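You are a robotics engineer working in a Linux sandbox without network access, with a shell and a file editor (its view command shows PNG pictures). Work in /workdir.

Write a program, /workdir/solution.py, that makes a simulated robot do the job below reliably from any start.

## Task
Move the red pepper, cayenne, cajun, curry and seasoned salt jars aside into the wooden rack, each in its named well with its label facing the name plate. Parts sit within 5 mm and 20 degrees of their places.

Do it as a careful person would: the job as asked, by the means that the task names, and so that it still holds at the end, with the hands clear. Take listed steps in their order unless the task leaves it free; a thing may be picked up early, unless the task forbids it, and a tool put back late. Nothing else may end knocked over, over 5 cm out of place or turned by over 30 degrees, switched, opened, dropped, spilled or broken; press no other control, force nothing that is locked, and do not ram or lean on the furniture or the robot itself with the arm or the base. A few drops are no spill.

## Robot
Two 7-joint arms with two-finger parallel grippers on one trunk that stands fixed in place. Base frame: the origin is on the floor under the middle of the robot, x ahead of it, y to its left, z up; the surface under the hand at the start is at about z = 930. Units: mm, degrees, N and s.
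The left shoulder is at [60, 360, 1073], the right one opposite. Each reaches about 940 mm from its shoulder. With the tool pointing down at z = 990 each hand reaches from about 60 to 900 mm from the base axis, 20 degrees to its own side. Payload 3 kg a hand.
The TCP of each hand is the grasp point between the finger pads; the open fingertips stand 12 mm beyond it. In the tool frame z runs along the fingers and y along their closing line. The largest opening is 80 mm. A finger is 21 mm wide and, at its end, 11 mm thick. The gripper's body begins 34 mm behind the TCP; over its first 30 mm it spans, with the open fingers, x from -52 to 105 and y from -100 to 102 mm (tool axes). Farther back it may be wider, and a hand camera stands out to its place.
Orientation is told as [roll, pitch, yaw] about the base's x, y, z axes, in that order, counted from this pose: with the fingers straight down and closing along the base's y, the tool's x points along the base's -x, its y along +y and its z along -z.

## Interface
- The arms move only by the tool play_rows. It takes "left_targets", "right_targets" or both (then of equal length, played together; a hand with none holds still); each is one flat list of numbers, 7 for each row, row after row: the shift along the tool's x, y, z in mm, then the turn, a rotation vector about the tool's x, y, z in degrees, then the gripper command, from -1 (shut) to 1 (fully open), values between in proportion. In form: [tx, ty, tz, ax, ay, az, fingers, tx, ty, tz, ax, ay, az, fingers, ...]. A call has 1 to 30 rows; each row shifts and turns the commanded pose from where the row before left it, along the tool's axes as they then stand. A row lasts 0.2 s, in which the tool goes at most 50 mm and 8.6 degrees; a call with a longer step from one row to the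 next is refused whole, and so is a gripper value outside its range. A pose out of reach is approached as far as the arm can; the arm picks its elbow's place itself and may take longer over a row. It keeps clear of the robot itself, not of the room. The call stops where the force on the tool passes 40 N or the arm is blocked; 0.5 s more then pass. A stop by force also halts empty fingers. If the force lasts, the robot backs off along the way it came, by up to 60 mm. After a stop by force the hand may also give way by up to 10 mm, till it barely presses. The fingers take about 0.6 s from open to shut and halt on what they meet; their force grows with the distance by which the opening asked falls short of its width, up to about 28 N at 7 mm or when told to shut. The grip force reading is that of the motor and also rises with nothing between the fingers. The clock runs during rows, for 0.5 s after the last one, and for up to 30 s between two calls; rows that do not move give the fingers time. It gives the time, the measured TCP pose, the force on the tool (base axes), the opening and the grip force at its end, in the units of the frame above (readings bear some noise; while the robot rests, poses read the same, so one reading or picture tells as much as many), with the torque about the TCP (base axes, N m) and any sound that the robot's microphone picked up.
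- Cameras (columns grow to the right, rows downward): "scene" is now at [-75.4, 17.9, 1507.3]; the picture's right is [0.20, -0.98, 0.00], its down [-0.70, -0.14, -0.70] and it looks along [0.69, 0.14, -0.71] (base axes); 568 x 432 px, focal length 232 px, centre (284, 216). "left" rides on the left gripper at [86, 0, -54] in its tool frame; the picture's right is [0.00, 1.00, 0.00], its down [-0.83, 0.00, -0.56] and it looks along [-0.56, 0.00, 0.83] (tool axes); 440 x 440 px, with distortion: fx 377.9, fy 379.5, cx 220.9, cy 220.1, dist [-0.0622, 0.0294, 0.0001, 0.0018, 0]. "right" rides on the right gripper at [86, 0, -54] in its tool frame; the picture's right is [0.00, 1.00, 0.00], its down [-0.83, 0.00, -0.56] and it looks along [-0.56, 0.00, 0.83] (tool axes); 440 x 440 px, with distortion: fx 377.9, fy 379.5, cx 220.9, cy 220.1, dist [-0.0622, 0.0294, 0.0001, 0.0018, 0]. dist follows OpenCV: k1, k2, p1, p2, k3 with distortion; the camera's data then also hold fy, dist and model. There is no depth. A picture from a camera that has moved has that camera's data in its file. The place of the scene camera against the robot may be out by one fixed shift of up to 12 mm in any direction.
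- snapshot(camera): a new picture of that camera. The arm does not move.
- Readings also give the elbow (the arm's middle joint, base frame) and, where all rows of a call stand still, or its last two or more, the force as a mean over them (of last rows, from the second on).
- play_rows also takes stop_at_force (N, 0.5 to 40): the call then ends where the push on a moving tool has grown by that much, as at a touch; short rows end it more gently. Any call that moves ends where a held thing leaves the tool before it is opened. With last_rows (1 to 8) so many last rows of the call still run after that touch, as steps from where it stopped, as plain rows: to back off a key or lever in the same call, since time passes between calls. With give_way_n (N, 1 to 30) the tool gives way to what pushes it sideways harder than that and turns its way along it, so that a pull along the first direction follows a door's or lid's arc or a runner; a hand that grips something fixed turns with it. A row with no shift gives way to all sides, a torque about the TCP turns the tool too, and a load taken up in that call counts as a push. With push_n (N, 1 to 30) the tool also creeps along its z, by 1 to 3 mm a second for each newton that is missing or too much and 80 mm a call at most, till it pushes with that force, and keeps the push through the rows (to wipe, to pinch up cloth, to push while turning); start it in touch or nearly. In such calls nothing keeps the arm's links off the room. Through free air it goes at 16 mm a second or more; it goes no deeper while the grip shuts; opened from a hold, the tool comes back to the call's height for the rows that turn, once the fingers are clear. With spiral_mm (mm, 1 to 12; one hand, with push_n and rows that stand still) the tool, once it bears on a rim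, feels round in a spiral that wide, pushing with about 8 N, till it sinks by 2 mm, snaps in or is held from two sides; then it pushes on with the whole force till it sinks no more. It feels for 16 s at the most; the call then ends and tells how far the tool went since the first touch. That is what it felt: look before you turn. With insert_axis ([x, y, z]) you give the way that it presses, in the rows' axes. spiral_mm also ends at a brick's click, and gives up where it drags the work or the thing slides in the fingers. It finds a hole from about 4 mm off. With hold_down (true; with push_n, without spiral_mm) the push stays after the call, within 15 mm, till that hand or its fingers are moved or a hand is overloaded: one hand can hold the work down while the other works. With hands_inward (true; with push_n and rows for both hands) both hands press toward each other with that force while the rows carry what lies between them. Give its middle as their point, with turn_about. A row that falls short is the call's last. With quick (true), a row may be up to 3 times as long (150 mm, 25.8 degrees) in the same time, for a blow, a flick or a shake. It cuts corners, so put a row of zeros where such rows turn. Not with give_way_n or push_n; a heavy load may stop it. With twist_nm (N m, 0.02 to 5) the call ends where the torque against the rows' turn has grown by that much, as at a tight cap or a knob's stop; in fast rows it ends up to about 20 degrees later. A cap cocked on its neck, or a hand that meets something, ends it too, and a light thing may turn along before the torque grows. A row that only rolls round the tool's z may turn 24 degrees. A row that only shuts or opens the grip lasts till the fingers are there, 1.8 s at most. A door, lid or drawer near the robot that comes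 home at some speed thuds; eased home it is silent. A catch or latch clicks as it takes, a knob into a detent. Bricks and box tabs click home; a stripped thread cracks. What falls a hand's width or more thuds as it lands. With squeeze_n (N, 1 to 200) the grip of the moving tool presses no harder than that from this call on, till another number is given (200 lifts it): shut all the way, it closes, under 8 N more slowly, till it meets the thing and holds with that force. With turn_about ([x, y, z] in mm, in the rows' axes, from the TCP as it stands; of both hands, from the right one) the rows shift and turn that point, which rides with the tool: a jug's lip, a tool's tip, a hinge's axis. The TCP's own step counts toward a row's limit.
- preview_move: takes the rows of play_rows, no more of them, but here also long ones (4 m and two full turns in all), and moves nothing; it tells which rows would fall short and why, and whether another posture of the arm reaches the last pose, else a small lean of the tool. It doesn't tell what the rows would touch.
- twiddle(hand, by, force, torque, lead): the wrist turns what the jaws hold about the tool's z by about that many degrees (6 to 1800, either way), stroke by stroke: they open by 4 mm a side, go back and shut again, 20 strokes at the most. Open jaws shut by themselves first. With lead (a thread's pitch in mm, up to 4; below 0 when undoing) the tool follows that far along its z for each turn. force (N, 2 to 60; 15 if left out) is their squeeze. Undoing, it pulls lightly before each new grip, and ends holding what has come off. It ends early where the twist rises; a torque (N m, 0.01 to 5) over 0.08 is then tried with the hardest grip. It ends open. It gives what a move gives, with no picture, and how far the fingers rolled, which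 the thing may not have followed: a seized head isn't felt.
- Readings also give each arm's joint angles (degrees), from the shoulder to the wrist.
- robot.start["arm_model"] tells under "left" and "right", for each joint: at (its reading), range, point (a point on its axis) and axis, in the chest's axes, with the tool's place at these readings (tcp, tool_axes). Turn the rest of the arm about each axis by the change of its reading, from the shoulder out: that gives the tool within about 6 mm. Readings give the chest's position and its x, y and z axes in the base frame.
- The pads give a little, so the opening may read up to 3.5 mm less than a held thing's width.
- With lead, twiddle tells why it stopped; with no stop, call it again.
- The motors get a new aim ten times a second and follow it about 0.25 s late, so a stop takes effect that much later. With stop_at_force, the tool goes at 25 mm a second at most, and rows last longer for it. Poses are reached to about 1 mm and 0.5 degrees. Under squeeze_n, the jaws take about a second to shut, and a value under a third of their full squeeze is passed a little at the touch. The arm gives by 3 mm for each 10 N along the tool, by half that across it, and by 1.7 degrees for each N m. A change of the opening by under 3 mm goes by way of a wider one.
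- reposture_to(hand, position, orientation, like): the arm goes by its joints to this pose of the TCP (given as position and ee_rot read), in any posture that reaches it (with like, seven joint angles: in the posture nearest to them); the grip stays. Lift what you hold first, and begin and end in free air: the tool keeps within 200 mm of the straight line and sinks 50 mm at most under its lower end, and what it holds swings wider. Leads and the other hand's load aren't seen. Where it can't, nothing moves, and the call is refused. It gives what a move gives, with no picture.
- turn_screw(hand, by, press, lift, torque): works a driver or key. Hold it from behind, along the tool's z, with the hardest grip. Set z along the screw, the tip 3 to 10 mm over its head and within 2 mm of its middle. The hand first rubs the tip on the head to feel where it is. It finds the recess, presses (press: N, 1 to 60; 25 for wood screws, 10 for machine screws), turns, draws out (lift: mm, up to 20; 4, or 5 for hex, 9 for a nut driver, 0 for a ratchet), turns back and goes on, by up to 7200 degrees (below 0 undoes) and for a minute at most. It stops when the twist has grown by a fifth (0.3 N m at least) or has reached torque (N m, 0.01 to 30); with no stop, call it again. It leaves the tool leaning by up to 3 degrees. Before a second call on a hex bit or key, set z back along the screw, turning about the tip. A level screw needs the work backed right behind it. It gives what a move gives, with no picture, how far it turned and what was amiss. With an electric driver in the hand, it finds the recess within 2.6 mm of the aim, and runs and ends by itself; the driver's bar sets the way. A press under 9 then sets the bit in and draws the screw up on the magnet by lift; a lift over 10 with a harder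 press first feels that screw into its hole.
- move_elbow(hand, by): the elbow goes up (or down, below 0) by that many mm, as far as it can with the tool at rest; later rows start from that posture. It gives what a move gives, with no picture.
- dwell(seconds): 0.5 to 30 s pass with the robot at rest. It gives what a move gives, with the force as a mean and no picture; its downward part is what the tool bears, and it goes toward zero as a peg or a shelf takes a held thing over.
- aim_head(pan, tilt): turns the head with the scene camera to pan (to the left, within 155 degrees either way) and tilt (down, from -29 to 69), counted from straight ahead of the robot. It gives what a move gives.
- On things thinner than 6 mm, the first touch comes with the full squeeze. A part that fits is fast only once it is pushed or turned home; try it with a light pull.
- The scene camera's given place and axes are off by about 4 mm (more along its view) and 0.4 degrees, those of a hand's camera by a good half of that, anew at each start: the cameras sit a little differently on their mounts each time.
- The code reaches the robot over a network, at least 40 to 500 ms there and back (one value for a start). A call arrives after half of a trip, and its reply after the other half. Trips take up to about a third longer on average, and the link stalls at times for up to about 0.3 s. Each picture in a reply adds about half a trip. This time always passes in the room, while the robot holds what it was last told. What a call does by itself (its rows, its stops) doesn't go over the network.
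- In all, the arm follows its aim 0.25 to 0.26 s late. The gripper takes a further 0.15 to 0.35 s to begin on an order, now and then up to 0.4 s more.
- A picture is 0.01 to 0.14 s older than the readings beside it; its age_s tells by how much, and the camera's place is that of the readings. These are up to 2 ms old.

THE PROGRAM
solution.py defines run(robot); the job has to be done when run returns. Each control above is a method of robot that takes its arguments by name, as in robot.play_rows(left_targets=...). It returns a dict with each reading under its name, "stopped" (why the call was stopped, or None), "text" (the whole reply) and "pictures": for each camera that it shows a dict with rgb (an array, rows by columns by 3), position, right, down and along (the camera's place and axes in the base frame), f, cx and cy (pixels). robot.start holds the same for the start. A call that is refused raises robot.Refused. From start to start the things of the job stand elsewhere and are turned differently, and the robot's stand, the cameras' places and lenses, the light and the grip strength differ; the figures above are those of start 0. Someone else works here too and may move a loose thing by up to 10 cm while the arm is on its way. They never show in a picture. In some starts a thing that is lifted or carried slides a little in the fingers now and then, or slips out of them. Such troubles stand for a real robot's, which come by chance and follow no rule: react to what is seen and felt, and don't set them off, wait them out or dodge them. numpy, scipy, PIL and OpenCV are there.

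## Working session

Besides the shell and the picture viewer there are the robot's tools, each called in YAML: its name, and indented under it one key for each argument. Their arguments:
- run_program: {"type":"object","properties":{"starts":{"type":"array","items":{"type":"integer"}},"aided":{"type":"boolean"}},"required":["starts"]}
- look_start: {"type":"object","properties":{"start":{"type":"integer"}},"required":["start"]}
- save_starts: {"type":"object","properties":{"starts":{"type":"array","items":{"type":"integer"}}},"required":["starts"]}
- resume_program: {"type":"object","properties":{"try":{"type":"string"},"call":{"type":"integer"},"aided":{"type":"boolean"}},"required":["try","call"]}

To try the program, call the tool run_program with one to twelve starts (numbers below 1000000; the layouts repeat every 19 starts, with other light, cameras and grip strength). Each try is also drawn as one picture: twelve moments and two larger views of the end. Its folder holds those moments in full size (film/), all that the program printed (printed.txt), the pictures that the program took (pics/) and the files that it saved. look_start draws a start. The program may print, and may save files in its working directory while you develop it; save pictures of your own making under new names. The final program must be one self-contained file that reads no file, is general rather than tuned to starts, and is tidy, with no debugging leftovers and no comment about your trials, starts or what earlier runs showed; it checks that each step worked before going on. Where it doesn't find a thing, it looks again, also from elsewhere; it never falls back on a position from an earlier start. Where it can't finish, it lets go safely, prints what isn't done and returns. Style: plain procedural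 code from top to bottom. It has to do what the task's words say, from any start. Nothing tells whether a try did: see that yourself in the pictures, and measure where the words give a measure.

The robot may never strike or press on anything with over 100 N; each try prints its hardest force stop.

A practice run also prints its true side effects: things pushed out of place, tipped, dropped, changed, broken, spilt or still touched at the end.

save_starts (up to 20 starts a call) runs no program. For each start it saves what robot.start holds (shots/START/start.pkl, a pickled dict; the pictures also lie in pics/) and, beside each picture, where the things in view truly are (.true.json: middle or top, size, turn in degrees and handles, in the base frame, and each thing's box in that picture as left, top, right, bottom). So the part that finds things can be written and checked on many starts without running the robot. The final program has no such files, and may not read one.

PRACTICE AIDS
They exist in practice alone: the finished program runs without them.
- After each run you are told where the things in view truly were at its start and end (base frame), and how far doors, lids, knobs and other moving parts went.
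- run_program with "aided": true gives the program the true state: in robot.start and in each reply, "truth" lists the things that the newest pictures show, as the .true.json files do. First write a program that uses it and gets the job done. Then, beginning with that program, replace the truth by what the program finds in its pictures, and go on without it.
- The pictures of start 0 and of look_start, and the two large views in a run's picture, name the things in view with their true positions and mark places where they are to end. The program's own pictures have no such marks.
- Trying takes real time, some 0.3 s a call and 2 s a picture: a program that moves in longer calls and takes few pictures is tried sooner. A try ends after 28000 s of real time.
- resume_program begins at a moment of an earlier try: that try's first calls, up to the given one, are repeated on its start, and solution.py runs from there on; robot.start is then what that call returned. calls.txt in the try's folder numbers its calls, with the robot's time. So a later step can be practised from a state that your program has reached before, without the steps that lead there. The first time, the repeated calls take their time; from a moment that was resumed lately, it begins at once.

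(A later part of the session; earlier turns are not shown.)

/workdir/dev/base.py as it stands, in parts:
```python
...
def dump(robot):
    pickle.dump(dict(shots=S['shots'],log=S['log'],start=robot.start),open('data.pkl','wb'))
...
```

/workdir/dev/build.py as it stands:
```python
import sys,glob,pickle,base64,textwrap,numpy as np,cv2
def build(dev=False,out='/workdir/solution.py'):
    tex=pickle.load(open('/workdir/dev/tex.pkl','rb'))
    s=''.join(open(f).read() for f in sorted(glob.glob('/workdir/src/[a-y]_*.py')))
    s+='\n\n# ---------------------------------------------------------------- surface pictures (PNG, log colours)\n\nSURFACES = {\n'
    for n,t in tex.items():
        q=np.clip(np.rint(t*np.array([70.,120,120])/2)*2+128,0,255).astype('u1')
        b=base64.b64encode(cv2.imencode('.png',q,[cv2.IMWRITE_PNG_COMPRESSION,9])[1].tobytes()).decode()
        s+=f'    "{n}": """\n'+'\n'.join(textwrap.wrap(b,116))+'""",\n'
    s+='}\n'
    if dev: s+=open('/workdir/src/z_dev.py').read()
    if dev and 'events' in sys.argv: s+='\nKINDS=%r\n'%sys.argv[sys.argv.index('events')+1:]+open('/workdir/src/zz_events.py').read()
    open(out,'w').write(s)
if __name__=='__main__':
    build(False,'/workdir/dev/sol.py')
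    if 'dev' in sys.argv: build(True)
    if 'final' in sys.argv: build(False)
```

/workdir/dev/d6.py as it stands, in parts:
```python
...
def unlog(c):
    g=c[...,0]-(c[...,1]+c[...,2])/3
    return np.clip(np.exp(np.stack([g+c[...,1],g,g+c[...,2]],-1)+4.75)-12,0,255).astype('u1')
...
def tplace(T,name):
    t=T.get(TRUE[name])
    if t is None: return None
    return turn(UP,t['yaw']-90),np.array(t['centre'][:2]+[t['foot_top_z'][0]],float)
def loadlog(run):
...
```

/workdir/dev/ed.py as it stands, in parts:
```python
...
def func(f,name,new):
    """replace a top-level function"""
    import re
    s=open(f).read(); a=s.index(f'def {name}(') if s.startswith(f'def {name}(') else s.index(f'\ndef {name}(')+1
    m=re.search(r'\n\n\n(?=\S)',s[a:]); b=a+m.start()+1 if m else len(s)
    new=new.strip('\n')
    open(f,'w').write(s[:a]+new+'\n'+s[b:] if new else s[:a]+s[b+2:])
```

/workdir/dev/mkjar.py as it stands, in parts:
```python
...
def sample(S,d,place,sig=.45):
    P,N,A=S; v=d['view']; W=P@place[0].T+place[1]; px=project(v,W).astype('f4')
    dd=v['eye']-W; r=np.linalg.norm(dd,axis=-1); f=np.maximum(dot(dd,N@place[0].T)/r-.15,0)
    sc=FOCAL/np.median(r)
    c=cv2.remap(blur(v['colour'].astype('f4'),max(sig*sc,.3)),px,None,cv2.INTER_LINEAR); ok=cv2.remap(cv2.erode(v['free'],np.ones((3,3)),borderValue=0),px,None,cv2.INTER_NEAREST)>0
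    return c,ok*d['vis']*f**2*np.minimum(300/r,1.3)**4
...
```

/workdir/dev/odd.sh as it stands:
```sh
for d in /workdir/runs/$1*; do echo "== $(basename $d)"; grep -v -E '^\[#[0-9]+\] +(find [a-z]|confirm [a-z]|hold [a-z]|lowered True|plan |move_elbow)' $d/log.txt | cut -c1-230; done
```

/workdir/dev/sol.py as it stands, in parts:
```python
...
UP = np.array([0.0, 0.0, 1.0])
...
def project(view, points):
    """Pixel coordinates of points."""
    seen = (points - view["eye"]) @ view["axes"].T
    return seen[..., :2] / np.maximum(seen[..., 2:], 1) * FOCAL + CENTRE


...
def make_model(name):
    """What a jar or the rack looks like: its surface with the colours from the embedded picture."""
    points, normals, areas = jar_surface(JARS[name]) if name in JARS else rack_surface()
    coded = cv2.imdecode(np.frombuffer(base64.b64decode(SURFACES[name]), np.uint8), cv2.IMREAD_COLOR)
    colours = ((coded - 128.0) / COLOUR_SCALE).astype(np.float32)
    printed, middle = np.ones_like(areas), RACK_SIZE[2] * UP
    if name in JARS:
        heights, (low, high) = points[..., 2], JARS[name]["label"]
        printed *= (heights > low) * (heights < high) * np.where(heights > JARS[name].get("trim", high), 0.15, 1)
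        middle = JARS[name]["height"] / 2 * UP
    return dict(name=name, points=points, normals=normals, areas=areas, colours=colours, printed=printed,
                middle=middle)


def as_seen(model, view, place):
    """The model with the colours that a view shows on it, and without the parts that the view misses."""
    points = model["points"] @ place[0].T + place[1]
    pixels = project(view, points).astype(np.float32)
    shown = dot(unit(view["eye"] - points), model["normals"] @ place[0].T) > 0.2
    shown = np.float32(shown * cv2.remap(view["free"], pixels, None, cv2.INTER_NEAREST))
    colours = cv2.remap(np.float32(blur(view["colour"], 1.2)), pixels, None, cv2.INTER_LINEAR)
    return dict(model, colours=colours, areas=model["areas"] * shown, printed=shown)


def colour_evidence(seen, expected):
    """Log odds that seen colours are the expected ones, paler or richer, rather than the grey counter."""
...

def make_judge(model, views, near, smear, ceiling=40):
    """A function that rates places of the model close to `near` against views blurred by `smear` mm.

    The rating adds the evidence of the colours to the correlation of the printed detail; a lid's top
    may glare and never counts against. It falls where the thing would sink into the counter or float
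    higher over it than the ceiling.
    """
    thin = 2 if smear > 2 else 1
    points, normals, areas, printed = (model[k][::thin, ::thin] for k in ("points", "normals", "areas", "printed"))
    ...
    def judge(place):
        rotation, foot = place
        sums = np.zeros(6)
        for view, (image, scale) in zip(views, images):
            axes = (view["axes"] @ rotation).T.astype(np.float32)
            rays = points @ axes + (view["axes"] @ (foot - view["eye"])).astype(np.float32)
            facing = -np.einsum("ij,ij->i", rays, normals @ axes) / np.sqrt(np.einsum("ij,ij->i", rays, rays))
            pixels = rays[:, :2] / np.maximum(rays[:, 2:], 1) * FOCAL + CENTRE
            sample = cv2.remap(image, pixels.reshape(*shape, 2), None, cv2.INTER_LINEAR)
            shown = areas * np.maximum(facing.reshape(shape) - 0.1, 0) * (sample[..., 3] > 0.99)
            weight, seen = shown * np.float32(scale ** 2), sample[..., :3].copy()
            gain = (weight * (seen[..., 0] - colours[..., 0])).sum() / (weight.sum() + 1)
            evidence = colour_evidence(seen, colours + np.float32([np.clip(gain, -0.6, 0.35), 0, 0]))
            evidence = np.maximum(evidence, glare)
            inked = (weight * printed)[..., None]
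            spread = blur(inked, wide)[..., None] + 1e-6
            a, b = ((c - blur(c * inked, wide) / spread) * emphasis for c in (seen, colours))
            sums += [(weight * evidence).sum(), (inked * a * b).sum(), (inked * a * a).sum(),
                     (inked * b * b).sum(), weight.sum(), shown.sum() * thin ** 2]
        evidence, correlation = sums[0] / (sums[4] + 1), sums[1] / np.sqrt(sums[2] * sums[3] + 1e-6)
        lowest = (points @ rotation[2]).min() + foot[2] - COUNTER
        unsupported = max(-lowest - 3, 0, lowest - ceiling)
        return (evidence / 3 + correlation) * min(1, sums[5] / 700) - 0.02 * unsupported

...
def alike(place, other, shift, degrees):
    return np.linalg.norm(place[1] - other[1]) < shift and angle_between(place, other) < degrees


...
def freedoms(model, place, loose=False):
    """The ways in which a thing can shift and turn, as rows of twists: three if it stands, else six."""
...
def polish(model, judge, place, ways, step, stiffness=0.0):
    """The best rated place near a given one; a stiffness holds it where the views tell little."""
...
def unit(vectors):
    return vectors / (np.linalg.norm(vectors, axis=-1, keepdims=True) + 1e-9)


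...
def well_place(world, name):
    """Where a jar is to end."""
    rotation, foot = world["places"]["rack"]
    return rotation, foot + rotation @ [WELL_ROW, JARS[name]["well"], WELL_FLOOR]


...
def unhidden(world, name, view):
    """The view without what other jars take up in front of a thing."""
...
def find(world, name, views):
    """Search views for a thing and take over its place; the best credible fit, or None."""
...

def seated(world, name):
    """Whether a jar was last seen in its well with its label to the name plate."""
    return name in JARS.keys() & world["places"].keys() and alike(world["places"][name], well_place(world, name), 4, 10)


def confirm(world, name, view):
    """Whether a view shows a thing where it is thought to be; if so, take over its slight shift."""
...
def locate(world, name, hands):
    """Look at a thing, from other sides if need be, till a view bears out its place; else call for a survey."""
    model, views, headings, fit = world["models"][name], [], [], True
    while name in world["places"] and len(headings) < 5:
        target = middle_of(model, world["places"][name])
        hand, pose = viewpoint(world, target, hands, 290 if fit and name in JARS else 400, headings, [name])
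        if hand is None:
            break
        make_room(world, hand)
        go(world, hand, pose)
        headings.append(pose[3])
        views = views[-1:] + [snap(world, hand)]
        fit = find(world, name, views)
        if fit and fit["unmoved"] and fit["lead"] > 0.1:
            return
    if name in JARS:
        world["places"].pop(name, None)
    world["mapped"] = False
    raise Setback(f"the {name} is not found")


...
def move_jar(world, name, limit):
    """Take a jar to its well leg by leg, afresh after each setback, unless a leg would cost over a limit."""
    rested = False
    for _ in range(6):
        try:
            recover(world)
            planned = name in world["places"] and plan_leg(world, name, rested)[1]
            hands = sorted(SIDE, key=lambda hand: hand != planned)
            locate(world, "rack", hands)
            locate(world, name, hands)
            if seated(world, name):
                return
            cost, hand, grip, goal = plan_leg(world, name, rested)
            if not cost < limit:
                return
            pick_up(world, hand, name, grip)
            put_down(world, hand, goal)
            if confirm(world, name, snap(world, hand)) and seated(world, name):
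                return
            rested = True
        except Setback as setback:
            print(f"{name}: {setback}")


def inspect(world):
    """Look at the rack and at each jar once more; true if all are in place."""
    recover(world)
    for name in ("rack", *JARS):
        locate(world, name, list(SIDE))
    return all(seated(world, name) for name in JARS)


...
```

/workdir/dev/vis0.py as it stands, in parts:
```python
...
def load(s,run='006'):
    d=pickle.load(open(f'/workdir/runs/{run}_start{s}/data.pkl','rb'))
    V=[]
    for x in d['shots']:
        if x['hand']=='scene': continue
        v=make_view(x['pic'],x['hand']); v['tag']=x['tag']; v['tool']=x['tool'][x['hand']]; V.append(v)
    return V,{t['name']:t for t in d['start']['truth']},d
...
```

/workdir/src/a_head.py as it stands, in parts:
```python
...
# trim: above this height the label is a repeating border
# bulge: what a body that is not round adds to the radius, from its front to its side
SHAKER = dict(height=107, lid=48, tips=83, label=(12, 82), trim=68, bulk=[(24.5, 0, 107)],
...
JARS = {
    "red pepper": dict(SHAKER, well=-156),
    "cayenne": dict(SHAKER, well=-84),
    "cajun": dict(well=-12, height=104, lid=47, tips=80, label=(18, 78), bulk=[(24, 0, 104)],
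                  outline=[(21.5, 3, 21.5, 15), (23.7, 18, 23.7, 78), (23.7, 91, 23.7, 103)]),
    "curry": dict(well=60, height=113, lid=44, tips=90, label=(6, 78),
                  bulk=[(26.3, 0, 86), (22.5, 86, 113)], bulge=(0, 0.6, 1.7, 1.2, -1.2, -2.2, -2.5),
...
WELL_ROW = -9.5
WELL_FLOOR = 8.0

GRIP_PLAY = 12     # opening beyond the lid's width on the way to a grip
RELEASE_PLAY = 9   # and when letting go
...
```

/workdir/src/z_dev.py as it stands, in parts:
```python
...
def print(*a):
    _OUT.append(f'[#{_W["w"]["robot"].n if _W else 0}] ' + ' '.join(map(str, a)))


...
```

```bash
cd /workdir && bash dev/odd.sh 015_start | grep -v -E 'All five|calls|ODD curry True'
```

```text
== 015_start68
[#84] EVENT ghost red pepper [-41.9  71.1   0. ]
[#87] confirm ODD red pepper False -0.92 [-42.2  71.3   0.    0.    0.    6.8]
[#87] red pepper: the red pepper jar is not where it was
[#93] find ODD red pepper 1 1.29 lead 0.00 [-0.1  0.3  0.   0.   0.   0.8] 2s [642.9 265.3 930. ]
[#168] EVENT ghost rack [-24.7  -1.3   0. ]
[#183] hold ODD curry [-1.6  3.1  0.4 -0.   0.1  1.2]
[#186] hold ODD curry [-0.6 -2.4  0.1  0.5 -0.2  0.3]
[#186] confirm ODD rack False 0.21 [-24.4  -1.5   0.    0.    0.  -11.5]
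[#188] hold ODD curry [-0.9 -3.6 -0.4 -0.1  0.2  0.6]
[#202] EVENT ghost seasoned salt [-23.2 -11.7   0. ]
[#205] confirm ODD seasoned salt False 0.07 [-23.6 -11.6   0.    0.    0.   -4.5]
[#205] seasoned salt: the seasoned salt jar is not where it was
[#255] find ODD curry 1 0.81 lead 0.10 [ 0.5 -0.6  0.  -0.  -0.  -0.5] 1s [355.5 138.4 938. ]
[#261] END [-2.7 -0.1  0.   0. ] [-1.8 -0.3  0.   0. ] [-1.  -0.4  0.   1. ] [-0.2 -3.6  0.   1. ] [ 0.9 -0.4  0.   1. ]
== 015_start69
[#84] EVENT ghost red pepper [-5.2 67.5  0. ]
[#87] confirm ODD red pepper False -1.04 [-4.8 68.4  0.   0.   0.  -1. ]
[#87] red pepper: the red pepper jar is not where it was
[#104] EVENT slide red pepper [ 0.8 -5.4  0.2 -6.6]
[#106] hold ODD red pepper CHANGED from [-0.2  0.9  5.7  0.1  0.2 -6.8] to [ 1.3 -0.8  2.2 -1.3 -1.1 -0.4]
[#108] hold ODD red pepper [ 0.8 -0.2  3.3 -0.  -0.2 -0.2]
[#117] EVENT ghost rack [16.2 -6.8  0. ]
[#119] EVENT ghost cayenne [63.2 43.6  0. ]
[#123] confirm ODD cayenne False -0.56 [64.1 43.4  0.   0.  -0.  13.7]
[#123] cayenne: the cayenne jar is not where it was
[#156] EVENT ghost rack [ 64.8 -40.7   0. ]
[#158] EVENT ghost cajun [ -5.9 -61.2   0. ]
[#163] confirm ODD cajun False -0.84 [ -6.4 -60.    0.    0.    0.    0.5]
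[#163] cajun: the cajun jar is not where it was
[#194] confirm ODD cajun True 0.88 [ 1.   0.5  0.  -0.   0.  -1.1]
[#200] EVENT ghost rack [35.  49.3  0. ]
[#202] EVENT ghost curry [ 18.9 -60.4   0. ]
[#205] confirm ODD curry False -0.50 [ 18.9 -59.6   0.    0.    0.  -10.6]
[#205] curry: the curry jar is not where it was
[#251] EVENT ghost seasoned salt [-41.1  21.1   0. ]
[#254] confirm ODD seasoned salt False -0.40 [-41.7  21.8   0.    0.    0.  -13. ]
[#254] seasoned salt: the seasoned salt jar is not where it was
[#311] END [ 1.1 -1.7  0.   0. ] [-1.6 -0.4  0.  -1. ] [-0.4  1.   0.  -1. ] [-0.1 -0.7  0.   0. ] [-0.2 -0.2  0.  -2. ]
== 015_start76
[#133] EVENT ghost rack [ 54.3 -13.9   0. ]
[#138] EVENT ghost cajun [-27.8  39.4   0. ]
[#141] confirm ODD cajun False -0.82 [-28.4  40.    0.    0.   -0.    6.6]
[#141] cajun: the cajun jar is not where it was
[#162] EVENT slide cajun [-0.4  1.6 -0.2 -2.9]
[#165] hold ODD cajun CHANGED from [-0.   1.3 -1.7  0.1  0.  -2.8] to [-0.5  0.9 -0.2 -0.1  0.2 -0.2]
[#177] EVENT ghost rack [-52.4  10.5   0. ]
[#190] EVENT slide curry [ 1.1 -2.9 -2.2  2.1]
[#192] hold ODD curry [ 0.7  2.   3.4 -0.2 -0.4  3.5]
[#192] confirm ODD rack False -0.50 [-53.6  11.5   0.    0.    0.   -6.9]
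[#192] find ODD rack 1 0.99 lead 1.00 [-1.8  2.8  0.   0.   0.  -1.9] 5s [368.2 197.8 930. ]
[#194] hold ODD curry [ 0.5  2.7  3.6 -0.   0.1  2.8]
[#194] confirm ODD rack True 1.24 [-3.1  1.7  0.   0.   0.  -1.9]
[#203] EVENT ghost rack [ -5.5 -52.6   0. ]
[#205] EVENT ghost seasoned salt [-10.  -42.2   0. ]
[#208] confirm ODD seasoned salt False -0.41 [-10.7 -42.    0.    0.    0.   14.7]
[#208] seasoned salt: the seasoned salt jar is not where it was
[#230]    play_rows  stopped in row 8 (right hand): the held thing left the tool; the commanded pose is now the measured one []
[#230] seasoned salt: the seasoned salt jar is no longer in the fingers
[#302] END [-0.7 -0.4  0.   1. ] [0.4 0.4 0.  1. ] [ 4.4  1.3  0.  -2. ] [2.5 2.2 0.  5. ] [0.  0.5 0.  0. ]
== 015_start78
[#78] find ODD red pepper 18 1.23 lead 0.06 [ 1.6 -0.2  0.   0.   0.   0.6] 6s [825.6  18.8 930. ]
[#80] EVENT ghost rack [ 27.3 -26.9   0. ]
[#82] find ODD red pepper 1 1.20 lead 0.02 [  1.2  -0.9   0.    0.    0.  -20.2] 1s [825.2  18.1 930. ]
[#87] EVENT ghost red pepper [-14.6  45.9   0. ]
[#102] EVENT slide cayenne [-0.9 -7.5 -4.4 -2.3]
[#104] hold ODD cayenne CHANGED from [-1.2 -9.7  7.3 -4.8  1.  -1.8] to [-0.  -1.   0.8 -0.7  0.4  0.3]
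[#117] EVENT ghost cajun [ 33.1 -29.4   0. ]
[#120] confirm ODD cajun False -0.78 [ 33.1 -28.7   0.    0.    0.    1.2]
[#120] cajun: the cajun jar is not where it was
[#137] EVENT slide cajun [ 2.3 -6.8  1.2  5.2]
[#140] hold ODD cajun CHANGED from [ 0.2  4.3  6.4  0.2 -0.   5.2] to [-1.2 -0.9  1.2 -1.6  0.5 -0.3]
[#152] EVENT ghost curry [-15.1  49.1   0. ]
[#155] confirm ODD curry False -0.54 [-14.5  49.    0.    0.    0.    2.6]
[#155] curry: the curry jar is not where it was
[#160] find ODD curry 1 0.81 lead 0.02 [-140.9  117.2    2.    14.6   -3.  -136.4] 12s [664.1 265.2 932. ]
[#164] find ODD curry 2 1.14 lead 0.10 [ 1.2 -0.2  0.   0.   0.   3. ] 1s [806.2 147.8 930. ]
[#176] EVENT slide curry [ 0.7  1.2  3.7 -1.4]
[#180] hold ODD curry CHANGED from [-4.6 -5.7 -1.5 -3.3  2.3  0.6] to [-0.1 -0.4 -0.9 -1.5  0.6  1.7]
[#204] EVENT slide seasoned salt [ 1.8 -2.1 -0.3 -3.6]
[#207] hold ODD seasoned salt CHANGED from [ 0.1  0.7  1.4 -0.2 -0.2 -3.4] to [-0.3 -1.1 -0.4 -0.1 -0.2  0.2]
[#220] find ODD red pepper 1 1.24 lead 0.01 [ 0.8 -0.5  0.   0.   0.  -1. ] 1s [824.8  18.5 930. ]
[#240] hold ODD red pepper CHANGED from [-1.   0.1  0.6 -0.1  0.1 -0.2] to [-1.3  0.2 -0.1 -0.   0.3  0.2]
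[#269] confirm ODD red pepper True 0.79 [-0.6 -0.9  0.  -0.   0.  -0. ]
[#280] find ODD curry 1 0.90 lead 0.51 [ 0.2 -0.2  0.  -0.  -0.   2. ] 1s [686.2 459.8 938. ]
[#283] END [-0.3 -0.9  0.   0. ] [-0.2  0.3  0.   1. ] [-1.   1.4  0.   0. ] [-0.8  0.6  0.   2. ] [ 0.1 -0.6  0.   0. ]
== 015_start82
[#92]    play_rows  stopped in row 8 (left hand): the held thing left the tool; the commanded pose is now the measured one []
[#92] red pepper: the red pepper jar is no longer in the fingers
[#112] EVENT slide red pepper [-0.1  0.5 -4.6  2.2]
[#113]    play_rows  stopped in row 9 (left hand): the held thing left the tool; the commanded pose is now the measured one []
[#113] red pepper: the red pepper jar is no longer in the fingers
[#140] confirm ODD red pepper True 0.93 [ 0.  -0.7  0.   0.  -0.  -0.6]
[#142] EVENT ghost rack [-12.   51.3   0. ]
[#144] find ODD cayenne 1 1.46 lead 0.08 [-0.7  0.2  0.   0.   0.   0.9] 1s [737.3  45.2 930. ]
[#146] EVENT ghost cayenne [ 18.3 -23.1   0. ]
[#149] confirm ODD cayenne False -0.43 [ 17.7 -23.    0.    0.    0.   -8.1]
[#149] cayenne: the cayenne jar is not where it was
[#168] EVENT slide cayenne [ 1.9 -1.8  2.4  5. ]
[#171] hold ODD cayenne CHANGED from [-4.4  0.   1.9 -0.2  0.4  5. ] to [ 1.4 -1.8  0.9 -1.  -2.   0.1]
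[#229] EVENT ghost rack [-76.5  24.5   0. ]
[#231] find ODD curry 1 0.84 lead 0.50 [-0.1  0.2  0.   0.   0.   1.3] 1s [583.9 -92.8 930. ]
[#242] EVENT slide curry [ 1.8 -5.1 -3.4 -0.1]
[#244] hold ODD curry [ 1.8 -0.7  6.4  0.3 -0.3  1.1]
[#244] confirm ODD rack False -1.03 [-75.6  24.1   0.    0.    0.   -8.7]
[#244] curry: the rack is not where it was
[#246] hold ODD curry CHANGED from [ 1.5 -1.   7.6  0.1 -0.1 -2.9] to [-1.2  3.4  4.9  2.1  1.2 -0.9]
[#248] hold ODD curry [-0.1  1.7  2.7  0.1 -0.3 -0.9]
[#266] find ODD curry 1 0.91 lead 0.07 [ 0.4 -0.6  0.  -0.   0.  -0.9] 1s [535.4  -0.6 930. ]
[#268] find ODD curry 2 0.94 lead 0.34 [-0.  -0.4  0.  -0.   0.   1.4] 3s [535.   -0.4 930. ]
[#277] hold ODD curry [-0.2 -2.6 -0.3 -0.   0.   1.4]
[#279] hold ODD curry [ 0.8 -2.3  0.6  0.1  0.6  2.1]
[#296] EVENT ghost seasoned salt [42.4  7.1  0. ]
[#299] confirm ODD seasoned salt False -0.09 [ 42.1   7.1   0.    0.    0.  -14.8]
[#299] seasoned salt: the seasoned salt jar is not where it was
[#327] EVENT slide seasoned salt [ 2.4  0.2 -0.4  1.4]
[#329] hold ODD seasoned salt CHANGED from [-1.2  1.3  0.7  0.1 -0.1  1.1] to [ 0.8 -0.  -0.6  0.1 -0.  -0.2]
[#351] END [ 0.3 -0.8  0.  -1. ] [-1.4  0.3  0.   0. ] [-0.1 -1.7  0.   0. ] [ 1.2 -1.7  0.   2. ] [ 0.4 -0.5  0.   1. ]
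== 015_start85
[#78] find ODD cayenne 18 1.41 lead 0.10 [ 0.7 -1.2  0.   0.   0.  -1.3] 11s [805.7 163.8 930. ]
[#82] EVENT ghost red pepper [38.8 21.6  0. ]
[#85] confirm ODD red pepper False -0.88 [38.3 20.7  0.   0.   0.   6.4]
[#85] red pepper: the red pepper jar is not where it was
[#125] EVENT slide cayenne [-1.9 -0.2 -2.5 -4.2]
[#126]    play_rows  stopped in row 10 (left hand): the held thing left the tool; the commanded pose is now the measured one []
[#126] cayenne: the cayenne jar is no longer in the fingers
[#143]    play_rows  stopped in row 8 (left hand): the held thing left the tool; the commanded pose is now the measured one []
[#143] cayenne: the cayenne jar is no longer in the fingers
[#159]    play_rows  stopped in row 13 (left hand): the held thing left the tool; the commanded pose is now the measured one []
[#159] cayenne: the cayenne jar is no longer in the fingers
[#192] EVENT ghost cajun [ -9.5 -79.6   0. ]
[#195] confirm ODD cajun False -1.07 [-10.4 -79.5   0.    0.    0.  -11.7]
[#195] cajun: the cajun jar is not where it was
[#215] EVENT slide cajun [ 1.6 -1.3  3.7 -7. ]
[#218] hold ODD cajun CHANGED from [-1.2  9.   0.8  5.   0.6 -5.8] to [-1.3  1.2  0.5  1.3  0.8  1. ]
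[#242] EVENT slide curry [ 2.  -1.   1.4  4.8]
[#245] hold ODD curry CHANGED from [-1.7 -2.8  0.4  0.5  0.1  4. ] to [ 2.   1.4  1.   2.2 -1.5 -1.7]
[#269] EVENT slide seasoned salt [-1.7  1.7 -4.6  6.7]
[#273] hold ODD seasoned salt CHANGED from [-2.9 -7.3 -1.8 -3.7  1.3  6. ] to [-0.4 -0.2 -0.2  0.6 -0.3 -0.9]
[#291] find ODD curry 1 1.25 lead 0.08 [-0.7 -0.3  0.   0.   0.   0.4] 1s [438.3 447.7 938. ]
[#296] END [-0.4  0.   0.   2. ] [ 0.7 -0.1  0.   0. ] [-0.3 -0.3  0.   1. ] [-0.3  0.5  0.  -2. ] [ 0.6 -1.7  0.   0. ]
```

```bash
cd /workdir && sed -n '/#15[0-9]\]/,/#178\]/p' runs/015_start76/log.txt | cut -c1-150; sed -n '/#17[0-9]\]/,/#198\]/p' runs/015_start68/log.txt | cut -c1-150; cd dev; python3 - <<'E'
from d6 import *
c=make_model('rack')['colours']
im=cv2.resize(unlog(c+[.5,0,0])[:,:,::-1],None,fx=6,fy=6,interpolation=cv2.INTER_CUBIC)
for n,j in JARS.items():
    cx=((j['well']+190.5)/1.5+.5)*6; cy=((WELL_ROW+51.5)/1.5+.5)*6
    for r in (j['bulk'][0][0],j['bulk'][0][0]+5): cv2.circle(im,(int(cx),int(cy)),int(r*4),(0,255,0),1)
cv2.imwrite('t.png',im)
E
```

```text
[#150] find cajun 1 1.54 lead 0.45 [-0.4  0.8  0.   0.   0.   0.2] 1s 
[#153] find cajun 2 1.47 lead 0.61 [-0.1  0.7  0.   0.  -0.  -0.3] 2s 
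[#153] plan cajun 1.1 left [ 652.9  139.7 1022.    22.5    0. ] [356.6 186.8 938. ]
[#156] confirm cajun True 1.43 [-0.7  0.5  0.   0.  -0.  -0.3]
[#158] confirm cajun True 1.65 [-0.8  0.7  0.   0.  -0.  -0.3]
[#160] confirm cajun True 1.66 [ 0.1 -0.1  0.   0.  -0.  -0.3]
[#162] hold cajun [-0.4  0.3 -0.4 -0.   0.1 -0.4]
[#162] EVENT slide cajun [-0.4  1.6 -0.2 -2.9]
[#164]    move_elbow 42.029534270691784  []
[#165] hold ODD cajun CHANGED from [-0.   1.3 -1.7  0.1  0.  -2.8] to [-0.5  0.9 -0.2 -0.1  0.2 -0.2]
[#165] confirm rack True 1.56 [-0.5  1.7  0.   0.   0.  -0.1]
[#167] hold cajun [-0.1  0.1 -0.3 -0.1 -0.  -0.2]
[#167] confirm rack True 1.55 [-0.6  1.5  0.   0.   0.  -0.1]
[#169] lowered True [-0.1  0.2 -0.2]
[#173] confirm cajun True 1.18 [-0.2  1.   0.   0.   0.  -0.2]
[#173] plan curry 1.4 right [ 686.    -1.1 1033.9   60.    12. ] [378.  256.6 938. ]
[#175]    move_elbow 39.38083988767403  []
[#177] find rack 1 1.42 lead 1.00 [-1.2  0.9  0.   0.   0.  -0.1] 0s 
[#177] EVENT ghost rack [-52.4  10.5   0. ]
[#180] find curry 1 1.14 lead 0.59 [ 0.1  1.2  0.  -0.  -0.   1.3] 1s 
[#180] plan curry 1.6 right [ 686.1   -0.8 1033.9   60.    12. ] [332.1 265.2 938. ]
[#184] confirm curry True 1.33 [-0.4  1.9  0.  -0.  -0.   1.3]
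[#186] confirm curry True 1.31 [-0.3  2.1  0.  -0.  -0.   1.3]
[#188] confirm ODD curry True 1.32 [-0.8  2.3  0.  -0.  -0.   1.3]
[#190] hold curry [-0.7  2.1  0.1  0.  -0.   1.4]
[#190] EVENT slide curry [ 1.1 -2.9 -2.2  2.1]
[#192] hold ODD curry [ 0.7  2.   3.4 -0.2 -0.4  3.5]
[#192] confirm ODD rack False -0.50 [-53.6  11.5   0.    0.    0.   -6.9]
[#192] find ODD rack 1 0.99 lead 1.00 [-1.8  2.8  0.   0.   0.  -1.9] 5s [368.2 197.8 930. ]
[#194] hold ODD curry [ 0.5  2.7  3.6 -0.   0.1  2.8]
[#194] confirm ODD rack True 1.24 [-3.1  1.7  0.   0.   0.  -1.9]
[#197] lowered True [-0.1 -0.3  3.4]
[#201] confirm ODD curry True 1.20 [ 0.4  3.4  0.   0.  -0.   2.8]
[#201] plan seasoned salt 0.5 right [ 622.9 -118.5 1001.     0.     0. ] [485.   0. 930.]
[#203] find rack 1 1.49 lead 1.00 [-1.3  0.9  0.   0.   0.  -0.1] 0s 
[#203] EVENT ghost rack [ -5.5 -52.6   0. ]
[#205] find seasoned salt 1 1.47 lead 0.21 [-0.7  0.2  0.   0.   0.  -0.1] 1s 
[#205] EVENT ghost seasoned salt [-10.  -42.2   0. ]
[#205] plan seasoned salt 2.6 right [ 612.3 -161.  1001.   -30.     0. ] [394.6 284.2 938. ]
[#208] confirm ODD seasoned salt False -0.41 [-10.7 -42.    0.    0.    0.   14.7]
[#208] seasoned salt: the seasoned salt jar is not where it was
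[#209] plan seasoned salt 2.6 right [ 612.3 -161.  1001.   -30.     0. ] [394.6 284.2 938. ]
[#211]    move_elbow 34.87339751685522  []
[#213] find rack 1 1.52 lead 1.00 [-0.9  0.2  0.   0.   0.  -0.1] 5s 
[#216] find rack 2 1.57 lead 1.00 [-1.   0.3  0.   0.   0.  -0.1] 1s 
[#218] find seasoned salt 1 1.46 lead 0.27 [-0.5  0.4  0.   0.   0.   0. ] 1s 
[#221] find seasoned salt 2 1.54 lead 0.38 [-0.   0.7  0.   0.   0.  -1.1] 2s 
[#221] plan seasoned salt 0.5 right [ 623.  -118.3 1001.     0.     0. ] [490.   0. 930.]
[#225] confirm seasoned salt True 1.66 [-0.   0.7  0.   0.   0.  -1.1]
[#227] confirm seasoned salt True 1.59 [-0.1  0.9  0.   0.   0.  -1.1]
[#229] confirm seasoned salt True 1.58 [ 0.1  0.9  0.   0.   0.  -1.1]
[#230]    play_rows  stopped in row 8 (right hand): the held thing left the tool; the commanded pose is now the measured one []
[#230] seasoned salt: the seasoned salt jar is no longer in the fingers
[#232] plan seasoned salt 0.5 right [ 623.  -118.3 1001.     0.     0. ] [490.   0. 930.]
[#234] find rack 1 1.49 lead 1.00 [-1.4  0.9  0.   0.   0.  -0.1] 0s 
[#236] find seasoned salt 1 1.47 lead 0.22 [-0.4  0.1  0.  -0.   0.  -0.3] 1s 
[#236] plan seasoned salt 0.5 right [ 622.6 -117.9 1001.     0.     0. ] [490.   0. 930.]
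[#239] confirm seasoned salt True 1.65 [ 0.1  0.7  0.  -0.   0.  -0.3]
[#241] confirm seasoned salt True 1.58 [ 0.   0.8  0.  -0.   0.  -0.3]
[#243] confirm seasoned salt True 1.57 [ 0.1  0.6  0.  -0.   0.   0.7]
[#245] hold seasoned salt [ 0.6  0.5  0.7 -0.1  0.   0.7]
[#247] hold seasoned salt [-0.1  1.1  0.4  0.1  0.3  0.2]
[#249] lowered True [-0.6  0.2  0.1]
[#253] confirm seasoned salt True 1.63 [ 0.6  1.   0.  -0.   0.   0.2]
[#253] plan seasoned salt 1.7 left [ 489.6    0.  1003.3 -120.   -15. ] [401.8 336.4 938. ]
[#255]    move_elbow 33.82868986510425  []
[#257] find rack 1 1.53 lead 1.00 [-0.5  0.2  0.   0.   0.  -0.1] 0s 
[#259] find seasoned salt 1 1.65 lead 0.35 [ 0.7  0.   0.  -0.   0.  -0.3] 1s 
[#259] plan seasoned salt 1.7 left [ 489.7   -1.  1003.3 -120.   -15. ] [402.7 335.6 938. ]
[#262] confirm seasoned salt True 1.66 [ 0.8 -0.1  0.  -0.   0.  -0.3]
[#264] confirm seasoned salt True 1.70 [ 0.6 -0.4  0.  -0.   0.  -0.3]
[#266] confirm seasoned salt True 1.69 [-0.  -0.6  0.  -0.   0.  -0.3]
[#268] hold seasoned salt [ 0.8 -0.   0.6  0.   0.1 -0.3]
[#271]    move_elbow 33.77463608115022  []
[#272] hold seasoned salt [ 0.  -0.1  0.8 -0.1 -0.3 -0.5]
[#272] confirm rack True 1.52 [-0.9  0.1  0.   0.   0.  -0.1]
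[#274] lowered True [0.1 0.5 0.2]
[#278] confirm seasoned salt True 1.58 [-0.1  1.   0.   0.   0.  -0.4]
[#281] find rack 1 1.65 lead 1.00 [-0.9  0.4  0.   0.   0.  -0.1] 0s 
[#283] find red pepper 1 1.58 lead 0.45 [-0.4 -0.7  0.  -0.  -0.  -0.1] 1s 
[#285] find cayenne 1 1.56 lead 0.25 [ 0.6 -0.6  0.  -0.  -0.   0.7] 1s 
[#287] find cajun 1 1.37 lead 0.21 [ 0.7 -0.3  0.   0.   0.  -0.2] 1s 
[#290]    move_elbow 29.888068928316216  []
[#292]    move_elbow 50.799428466589234  []
[#293] find cajun 2 1.41 lead 0.52 [ 0.8 -0.4  0.   0.   0.   0.2] 2s 
[#296] find curry 1 1.37 lead 0.54 [ 0.5  0.   0.   0.  -0.  -1.4] 1s 
[#298] find curry 2 1.36 lead 0.62 [ 0.2  0.   0.   0.  -0.  -2. ] 3s 
[#300]    move_elbow 28.36472116508685  []
[#301] find seasoned salt 1 1.63 lead 0.23 [ 0.4  0.4  0.   0.   0.  -0.1] 1s 
[#302] All five jars are in their wells.
[#302] END [-0.7 -0.4  0.   1. ] [0.4 0.4 0.  1. ] [ 4.4  1.3  0.  -2. ] [2.5 2.2 0.  5. ] [0.  0.5 0.  0. ]
[#302] calls 302 pictures 109 sim 720.6 cpu 171
[#171]    move_elbow 90.13173707238707  []
[#173] find curry 1 1.24 lead 0.61 [ 0.3 -0.3  0.   0.   0.   1.2] 1s 
[#173] plan curry 1.1 right [ 672.3 -355.3 1032.    97.5    0. ] [318.3 136.  938. ]
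[#176] confirm ODD curry True 0.93 [-0.4  0.7  0.   0.   0.   1.2]
[#179] confirm curry True 1.06 [-1.   1.8  0.   0.   0.   1.2]
[#181] confirm ODD curry True 1.07 [-1.4  3.3  0.   0.   0.   1.2]
[#183] hold ODD curry [-1.6  3.1  0.4 -0.   0.1  1.2]
[#186] hold ODD curry [-0.6 -2.4  0.1  0.5 -0.2  0.3]
[#186] confirm ODD rack False 0.21 [-24.4  -1.5   0.    0.    0.  -11.5]
[#186] find rack 1 1.12 lead 1.00 [ 0.3  0.3  0.   0.   0.  -0.3] 0s 
[#188] hold ODD curry [-0.9 -3.6 -0.4 -0.1  0.2  0.6]
[#188] confirm rack True 1.35 [ 0.4  0.2  0.   0.   0.  -0.3]
[#190] lowered True [-0.3  0.3  0. ]
[#194] confirm ODD curry True 0.85 [-1.1 -1.8  0.  -0.  -0.   0.6]
[#194] plan seasoned salt 1.7 left [ 598.6  121.1 1003.3   52.5  -15. ] [335.6  53.8 938. ]
[#199]    move_elbow 99.40604959924872  []
[#200] find rack 1 1.51 lead 1.00 [ 0.5 -0.1  0.   0.   0.  -0.5] 0s 
[#202] find seasoned salt 1 1.65 lead 0.29 [-0.5  0.   0.   0.   0.   0. ] 0s 
[#202] EVENT ghost seasoned salt [-23.2 -11.7   0. ]
[#202] plan seasoned salt 1.6 left [ 575.4  109.4 1003.3   45.   -15. ] [335.1  53.6 938. ]
[#205] confirm ODD seasoned salt False 0.07 [-23.6 -11.6   0.    0.    0.   -4.5]
[#205] seasoned salt: the seasoned salt jar is not where it was
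[#206] plan seasoned salt 1.6 left [ 575.4  109.4 1003.3   45.   -15. ] [335.1  53.6 938. ]
[#208] find rack 1 1.51 lead 1.00 [ 0.6 -0.   0.   0.   0.  -0.5] 0s 
[#210] find seasoned salt 1 1.64 lead 0.32 [-0.4  0.2  0.   0.   0.   0.1] 1s 
[#212] find seasoned salt 2 1.51 lead 0.32 [-0.3  0.2  0.  -0.   0.  -0. ] 2s 
[#212] plan seasoned salt 1.7 left [ 598.7  121.2 1003.3   52.5  -15. ] [335.3  53.7 938. ]
[#215] confirm seasoned salt True 1.65 [-0.2  0.1  0.  -0.   0.  -0. ]
[#218] confirm seasoned salt True 1.59 [-0.1  0.1  0.  -0.   0.  -0. ]
[#220] confirm seasoned salt True 1.57 [ 0.2 -0.1  0.  -0.   0.  -0. ]
[#222] hold seasoned salt [ 0.8 -0.1  0.   0.  -0.  -0. ]
[#225] hold seasoned salt [ 0.   0.4 -0.5  0.3  0.1  0.1]
[#225] confirm rack True 1.56 [ 0.5  0.   0.   0.   0.  -0.5]
[#227] lowered True [ 0.3  0.3 -0.3]
[#231] confirm seasoned salt True 1.57 [ 0.5  0.   0.  -0.   0.   0. ]
[#233]    move_elbow 36.95243641108527  []
[#236]    move_elbow 149.41007765998802  []
[#237] find rack 1 1.66 lead 1.00 [ 0.1  0.1  0.   0.   0.  -0.4] 0s 
[#240]    move_elbow 30.269779829893423  []
[#242]    move_elbow 25.310095436307392  []
[#243] find red pepper 1 1.46 lead 0.32 [-0.3 -0.6  0.   0.  -0.   0.3] 1s 
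[#245] find cayenne 1 1.34 lead 0.16 [-0.4 -0.4  0.  -0.   0.  -0.5] 1s 
[#248]    move_elbow 39.03631112236485  []
[#249] find cajun 1 1.42 lead 0.20 [-0.5  0.3  0.  -0.  -0.   0.3] 1s 
[#251]    move_elbow 213.39411851337627  []
[#254]    move_elbow 72.88158691543617  []
[#255] find ODD curry 1 0.81 lead 0.10 [ 0.5 -0.6  0.  -0.  -0.  -0.5] 1s [355.5 138.4 938. ]
[#257]    move_elbow 33.929598792941306  []
[#258] find seasoned salt 1 1.45 lead 0.16 [ 0.   0.2  0.  -0.   0.  -0.2] 1s 
[#261]    move_elbow 77.1535182126463  []
[#261] All five jars are in their wells.
[#261] END [-2.7 -0.1  0.   0. ] [-1.8 -0.3  0.   0. ] [-1.  -0.4  0.   1. ] [-0.2 -3.6  0.   1. ] [ 0.9 -0.4  0.   1. ]
[#261] calls 261 pictures 91 sim 546.0 cpu 117
```

View /workdir/dev/t.png

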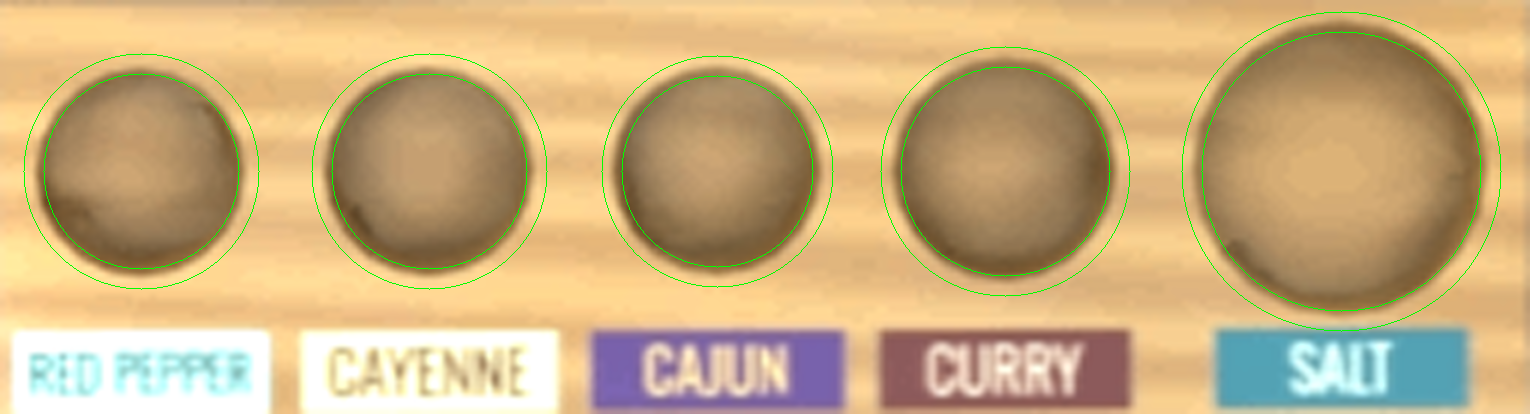

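```bash
cd /workdir/dev && export OMP_NUM_THREADS=1 OPENBLAS_NUM_THREADS=1 && python3 build.py && cat > i5.py <<'E'
from d6 import *
import glob
D=[]
for run in sorted(glob.glob('/workdir/runs/01[1-5]_*')):
    V,L=loadlog(os.path.basename(run))
    for v in V:
        if v['why'][-1] not in('look','locate','follow','move_jar','pick_up'): continue
        n='curry'
        p=tplace(v['truth'],n)
        if p is None or n not in v['places'] or not alike(p,v['places'][n],5,8): continue
        c=project(v,p[1]+56*UP)
        if v['why'][-1] in('look','locate'):
            if abs(c-220).max()>40: continue
        elif np.linalg.norm((p[1]-v['arm']['pose'][:3])[:2])>40: continue
        u=unhidden(dict(places=v['places']),n,v)
        kind='look' if v['why'][-1] in('look','locate') else 'far' if v['arm']['pose'][2]>p[1][2]+130 else 'near'
        D.append((run[-11:],v['n'],kind,p,dict(rgb=u['rgb'],colour=u['colour'].astype('f2'),free=u['free'],eye=u['eye'],axes=u['axes'])))
pickle.dump(D,open('curry.pkl','wb')); print(len(D))
E
python3 i5.py; cat > i6.py <<'E'
from d6 import *
import sol,inspect
cv2.setNumThreads(1)
D=pickle.load(open('curry.pkl','rb'))
src=inspect.getsource(sol.make_judge)
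def variant(*subs):
    s=src
    for a,b in subs: assert a in s,a; s=s.replace(a,b)
    g=dict(vars(sol)); exec(s,g); return g['make_judge']
EV='evidence = colour_evidence(seen, colours + np.float32([np.clip(gain, -0.6, 0.35), 0, 0]))'
SHEEN=(EV,EV.replace('colours +','colours * (1 - 2 * np.maximum(0.58 - facing.reshape(shape), 0)[..., None]) +'))
GL='evidence = np.maximum(evidence, glare)'
def floor(x): return (GL,GL+f'; evidence = np.where(points[:, 2].reshape(shape) < 80, np.maximum(evidence, {x}), evidence)')
PINK=(GL,'evidence = np.where(glare == 0, np.maximum(evidence, colour_evidence(seen, colours * np.float32([0, .5, .5]) + np.float32([.1,0,0]))), evidence); '+GL)
def lidw(k): return ('weight, seen = shown * np.float32(scale ** 2)',f'weight, seen = shown * np.float32(scale ** 2) * np.where((points[:, 2] > 95) & (normals[:, 2] < .5), {k}, 1).reshape(shape).astype("f4")')
VAR=dict(base=(),sheen=(SHEEN,),floor0=(floor(0),),pink=(PINK,),lid3=(lidw(3),),sheenpink=(SHEEN,PINK),sheenlid=(SHEEN,lidw(3)),all=(SHEEN,PINK,lidw(3)))
M=make_model('curry')
if __name__=='__main__':
  for name in list(VAR)[int(sys.argv[1])::2]:
    mj=variant(*VAR[name]); R={k:[] for k in('look','far','near')}
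    for run,n,kind,p,v in D:
        v=dict(v,colour=v['colour'].astype('f4')); j=mj(M,[v],p,.7); q=polish(M,j,p,freedoms(M,p)[:2],1.5); e=(q[1]-p[1])[:2]
        a=unit((p[1]-v['eye'])[:2]); R[kind].append((j(q),e@a,np.linalg.norm(e)))
    print(f'{name:10}',*[f"{k}: r {np.percentile(np.array(r)[:,0],[0,10,50])} bias {np.array(r)[:,1].mean():.2f} e {np.percentile(np.array(r)[:,2],[50,90,100])} |" for k,r in R.items()],flush=True)
E
python3 i6.py 0 > a.txt & python3 i6.py 1 > b.txt; wait; cat a.txt b.txt
```

```text
Traceback (most recent call last):
  File "/workdir/dev/i5.py", line 5, in <module>
    V,L=loadlog(os.path.basename(run))
        ~~~~~~~^^^^^^^^^^^^^^^^^^^^^^^
  File "/workdir/dev/d6.py", line 25, in loadlog
    L=pickle.load(open(f'/workdir/runs/{run}/log.pkl','rb')); V=[]
                  ~~~~^^^^^^^^^^^^^^^^^^^^^^^^^^^^^^^^^^^^^
FileNotFoundError: [Errno 2] No such file or directory: '/workdir/runs/011_start56/log.pkl'
Traceback (most recent call last):
  File "/workdir/dev/i6.py", line 4, in <module>
    D=pickle.load(open('curry.pkl','rb'))
                  ~~~~^^^^^^^^^^^^^^^^^^
FileNotFoundError: [Errno 2] No such file or directory: 'curry.pkl'
Traceback (most recent call last):
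  File "/workdir/dev/i6.py", line 4, in <module>
    D=pickle.load(open('curry.pkl','rb'))
                  ~~~~^^^^^^^^^^^^^^^^^^
FileNotFoundError: [Errno 2] No such file or directory: 'curry.pkl'
```

```bash
cd /workdir/dev && export OMP_NUM_THREADS=1 OPENBLAS_NUM_THREADS=1 && sed -i "s/01\[1-5\]_/01[2-5]_/; s/    V,L=loadlog/    if not os.path.exists(run+'\/log.pkl'): continue\n    V,L=loadlog/" i5.py && python3 i5.py && (python3 i6.py 0 > a.txt & python3 i6.py 1 > b.txt; wait; cat a.txt b.txt)
```

```text
204
base       look: r [0.77 0.9  1.19] bias 0.07 e [0.77 1.69 2.87] | far: r [0.53 0.86 1.1 ] bias 0.50 e [0.76 1.68 2.7 ] | near: r [0.86 0.96 1.16] bias 0.77 e [1.   2.86 4.45] |
floor0     look: r [0.8  0.99 1.22] bias 0.05 e [0.75 1.64 2.87] | far: r [0.55 0.88 1.12] bias 0.41 e [0.66 1.6  2.75] | near: r [0.87 0.98 1.2 ] bias 0.68 e [1.   2.65 4.24] |
lid3       look: r [0.84 0.95 1.21] bias 0.17 e [0.81 1.82 2.84] | far: r [0.59 0.85 1.1 ] bias 0.87 e [0.94 2.15 8.39] | near: r [0.9  1.01 1.21] bias 0.66 e [0.94 2.62 3.78] |
sheenlid   look: r [0.88 1.   1.23] bias 0.05 e [0.72 1.62 2.77] | far: r [0.52 0.87 1.1 ] bias 0.32 e [0.66 1.42 1.63] | near: r [0.85 1.02 1.2 ] bias 0.29 e [0.82 1.75 2.21] |
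sheen      look: r [0.83 0.95 1.21] bias -0.02 e [0.73 1.54 2.87] | far: r [0.58 0.89 1.12] bias 0.15 e [0.74 1.39 1.65] | near: r [0.8  0.97 1.14] bias 0.34 e [0.81 1.91 2.82] |
pink       look: r [0.84 0.99 1.21] bias 0.09 e [0.75 1.69 2.87] | far: r [0.53 0.86 1.12] bias 0.52 e [0.8  1.6  2.76] | near: r [0.86 0.96 1.16] bias 0.77 e [1.   2.86 4.45] |
sheenpink  look: r [0.85 1.02 1.23] bias 0.01 e [0.69 1.5  2.87] | far: r [0.58 0.9  1.13] bias 0.18 e [0.65 1.39 1.75] | near: r [0.8  0.97 1.14] bias 0.34 e [0.81 1.91 2.82] |
all        look: r [0.88 1.08 1.24] bias 0.08 e [0.75 1.59 2.77] | far: r [0.52 0.89 1.12] bias 0.35 e [0.67 1.42 1.62] | near: r [0.85 1.02 1.2 ] bias 0.29 e [0.82 1.75 2.21] |
```

```bash
cd /workdir/dev && export OMP_NUM_THREADS=1 OPENBLAS_NUM_THREADS=1 && python3 - <<'E'
s=open('i6.py').read()
s=s.replace("M=make_model","""def sh(k,f,c='1'): return (EV,EV.replace('colours +',f'colours * np.maximum(1 - np.float32({c}) * {k} * np.maximum({f} - facing.reshape(shape), 0)[..., None], .15) +'))
VAR={'2.5,.58':(sh(2.5,.58),),'2,.65':(sh(2,.65),),'1.5,.7':(sh(1.5,.7),),'3,.5':(sh(3,.5),),'2,.58 chroma':(sh(2,.58,'[0,1,1]'),),'2.5,.6+fl':(sh(2.5,.6),floor(0)),}
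M=make_model""")
open('i7.py','w').write(s)
E
python3 i7.py 0 > a.txt & python3 i7.py 1 > b.txt; wait; cat a.txt b.txt
```

```text
2.5,.58    look: r [0.83 0.93 1.19] bias -0.06 e [0.74 1.48 2.87] | far: r [0.55 0.84 1.08] bias 0.06 e [0.74 1.3  1.67] | near: r [0.73 0.94 1.12] bias 0.27 e [0.85 1.71 2.29] |
1.5,.7     look: r [0.83 0.95 1.18] bias -0.07 e [0.74 1.43 2.87] | far: r [0.57 0.86 1.1 ] bias 0.07 e [0.73 1.26 1.67] | near: r [0.7  0.9  1.11] bias 0.24 e [0.81 1.73 2.19] |
2,.58 chroma look: r [0.81 0.94 1.21] bias -0.01 e [0.72 1.54 2.87] | far: r [0.59 0.89 1.11] bias 0.20 e [0.68 1.39 1.75] | near: r [0.81 0.98 1.15] bias 0.35 e [0.83 1.84 2.67] |
2,.65      look: r [0.81 0.93 1.17] bias -0.08 e [0.73 1.43 2.87] | far: r [0.55 0.82 1.06] bias 0.03 e [0.74 1.26 1.71] | near: r [0.67 0.9  1.1 ] bias 0.22 e [0.81 1.67 2.14] |
3,.5       look: r [0.81 0.94 1.21] bias -0.00 e [0.69 1.59 2.87] | far: r [0.57 0.89 1.12] bias 0.18 e [0.68 1.42 1.68] | near: r [0.83 0.98 1.14] bias 0.39 e [0.83 1.94 3.  ] |
2.5,.6+fl  look: r [0.83 0.99 1.2 ] bias -0.07 e [0.74 1.4  2.87] | far: r [0.55 0.82 1.06] bias 0.04 e [0.77 1.26 1.71] | near: r [0.7  0.92 1.13] bias 0.26 e [0.88 1.71 2.19] |
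```

```bash
cd /workdir && export OMP_NUM_THREADS=1 OPENBLAS_NUM_THREADS=1 && python3 - <<'E'
import sys; sys.path.insert(0,'dev'); from ed import *
sub(V,'''            shown = areas * np.maximum(facing.reshape(shape) - 0.1, 0) * (sample[..., 3] > 0.99)
''','''            facing = facing.reshape(shape)
            shown = areas * np.maximum(facing - 0.1, 0) * (sample[..., 3] > 0.99)
''')
sub(V,'''            evidence = colour_evidence(seen, colours + np.float32([np.clip(gain, -0.6, 0.35), 0, 0]))
''','''            paled = colours * (1 - model["sheen"] * np.maximum(0.7 - facing, 0)[..., None])
            evidence = colour_evidence(seen, paled + np.float32([np.clip(gain, -0.6, 0.35), 0, 0]))
''')
sub(V,'''                middle=middle)''','''                middle=middle, sheen=JARS.get(name, {}).get("sheen", 0))''')
sub(V,'''areas=model["areas"] * shown, printed=shown)''','''areas=model["areas"] * shown, printed=shown, sheen=0)''')
sub(H,'''    "curry": dict(well=60, height=113, lid=44, tips=90, label=(6, 78),''','''    "curry": dict(well=60, height=113, lid=44, tips=90, label=(6, 78), sheen=1.5,''')
sub(H,'''# bulge: what''','''# sheen: how much bare glass pales the colours when seen aslant
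# bulge: what''')
func(J,'seated','''
def seated(world, name):
    """Whether a jar was last seen in its well with its label to the name plate."""
    known = name in JARS and name in world["places"]
    return known and alike(world["places"][name], well_place(world, name), *TOLERANCE)
''')
sub(H,'''WELL_FLOOR = 8.0
''','''WELL_FLOOR = 8.0
TOLERANCE = 3.4, 10  # shift and turn within which a jar counts as in its place
''')
sub(J,'''        fit = find(world, name, views)
        if fit and fit["unmoved"]''','''        if seated(world, name):
            confirm(world, "rack", views[-1])
        fit = find(world, name, views)
        if fit and fit["unmoved"]''')
E
python3 dev/build.py dev events droprack
```

```text
(no output)
```

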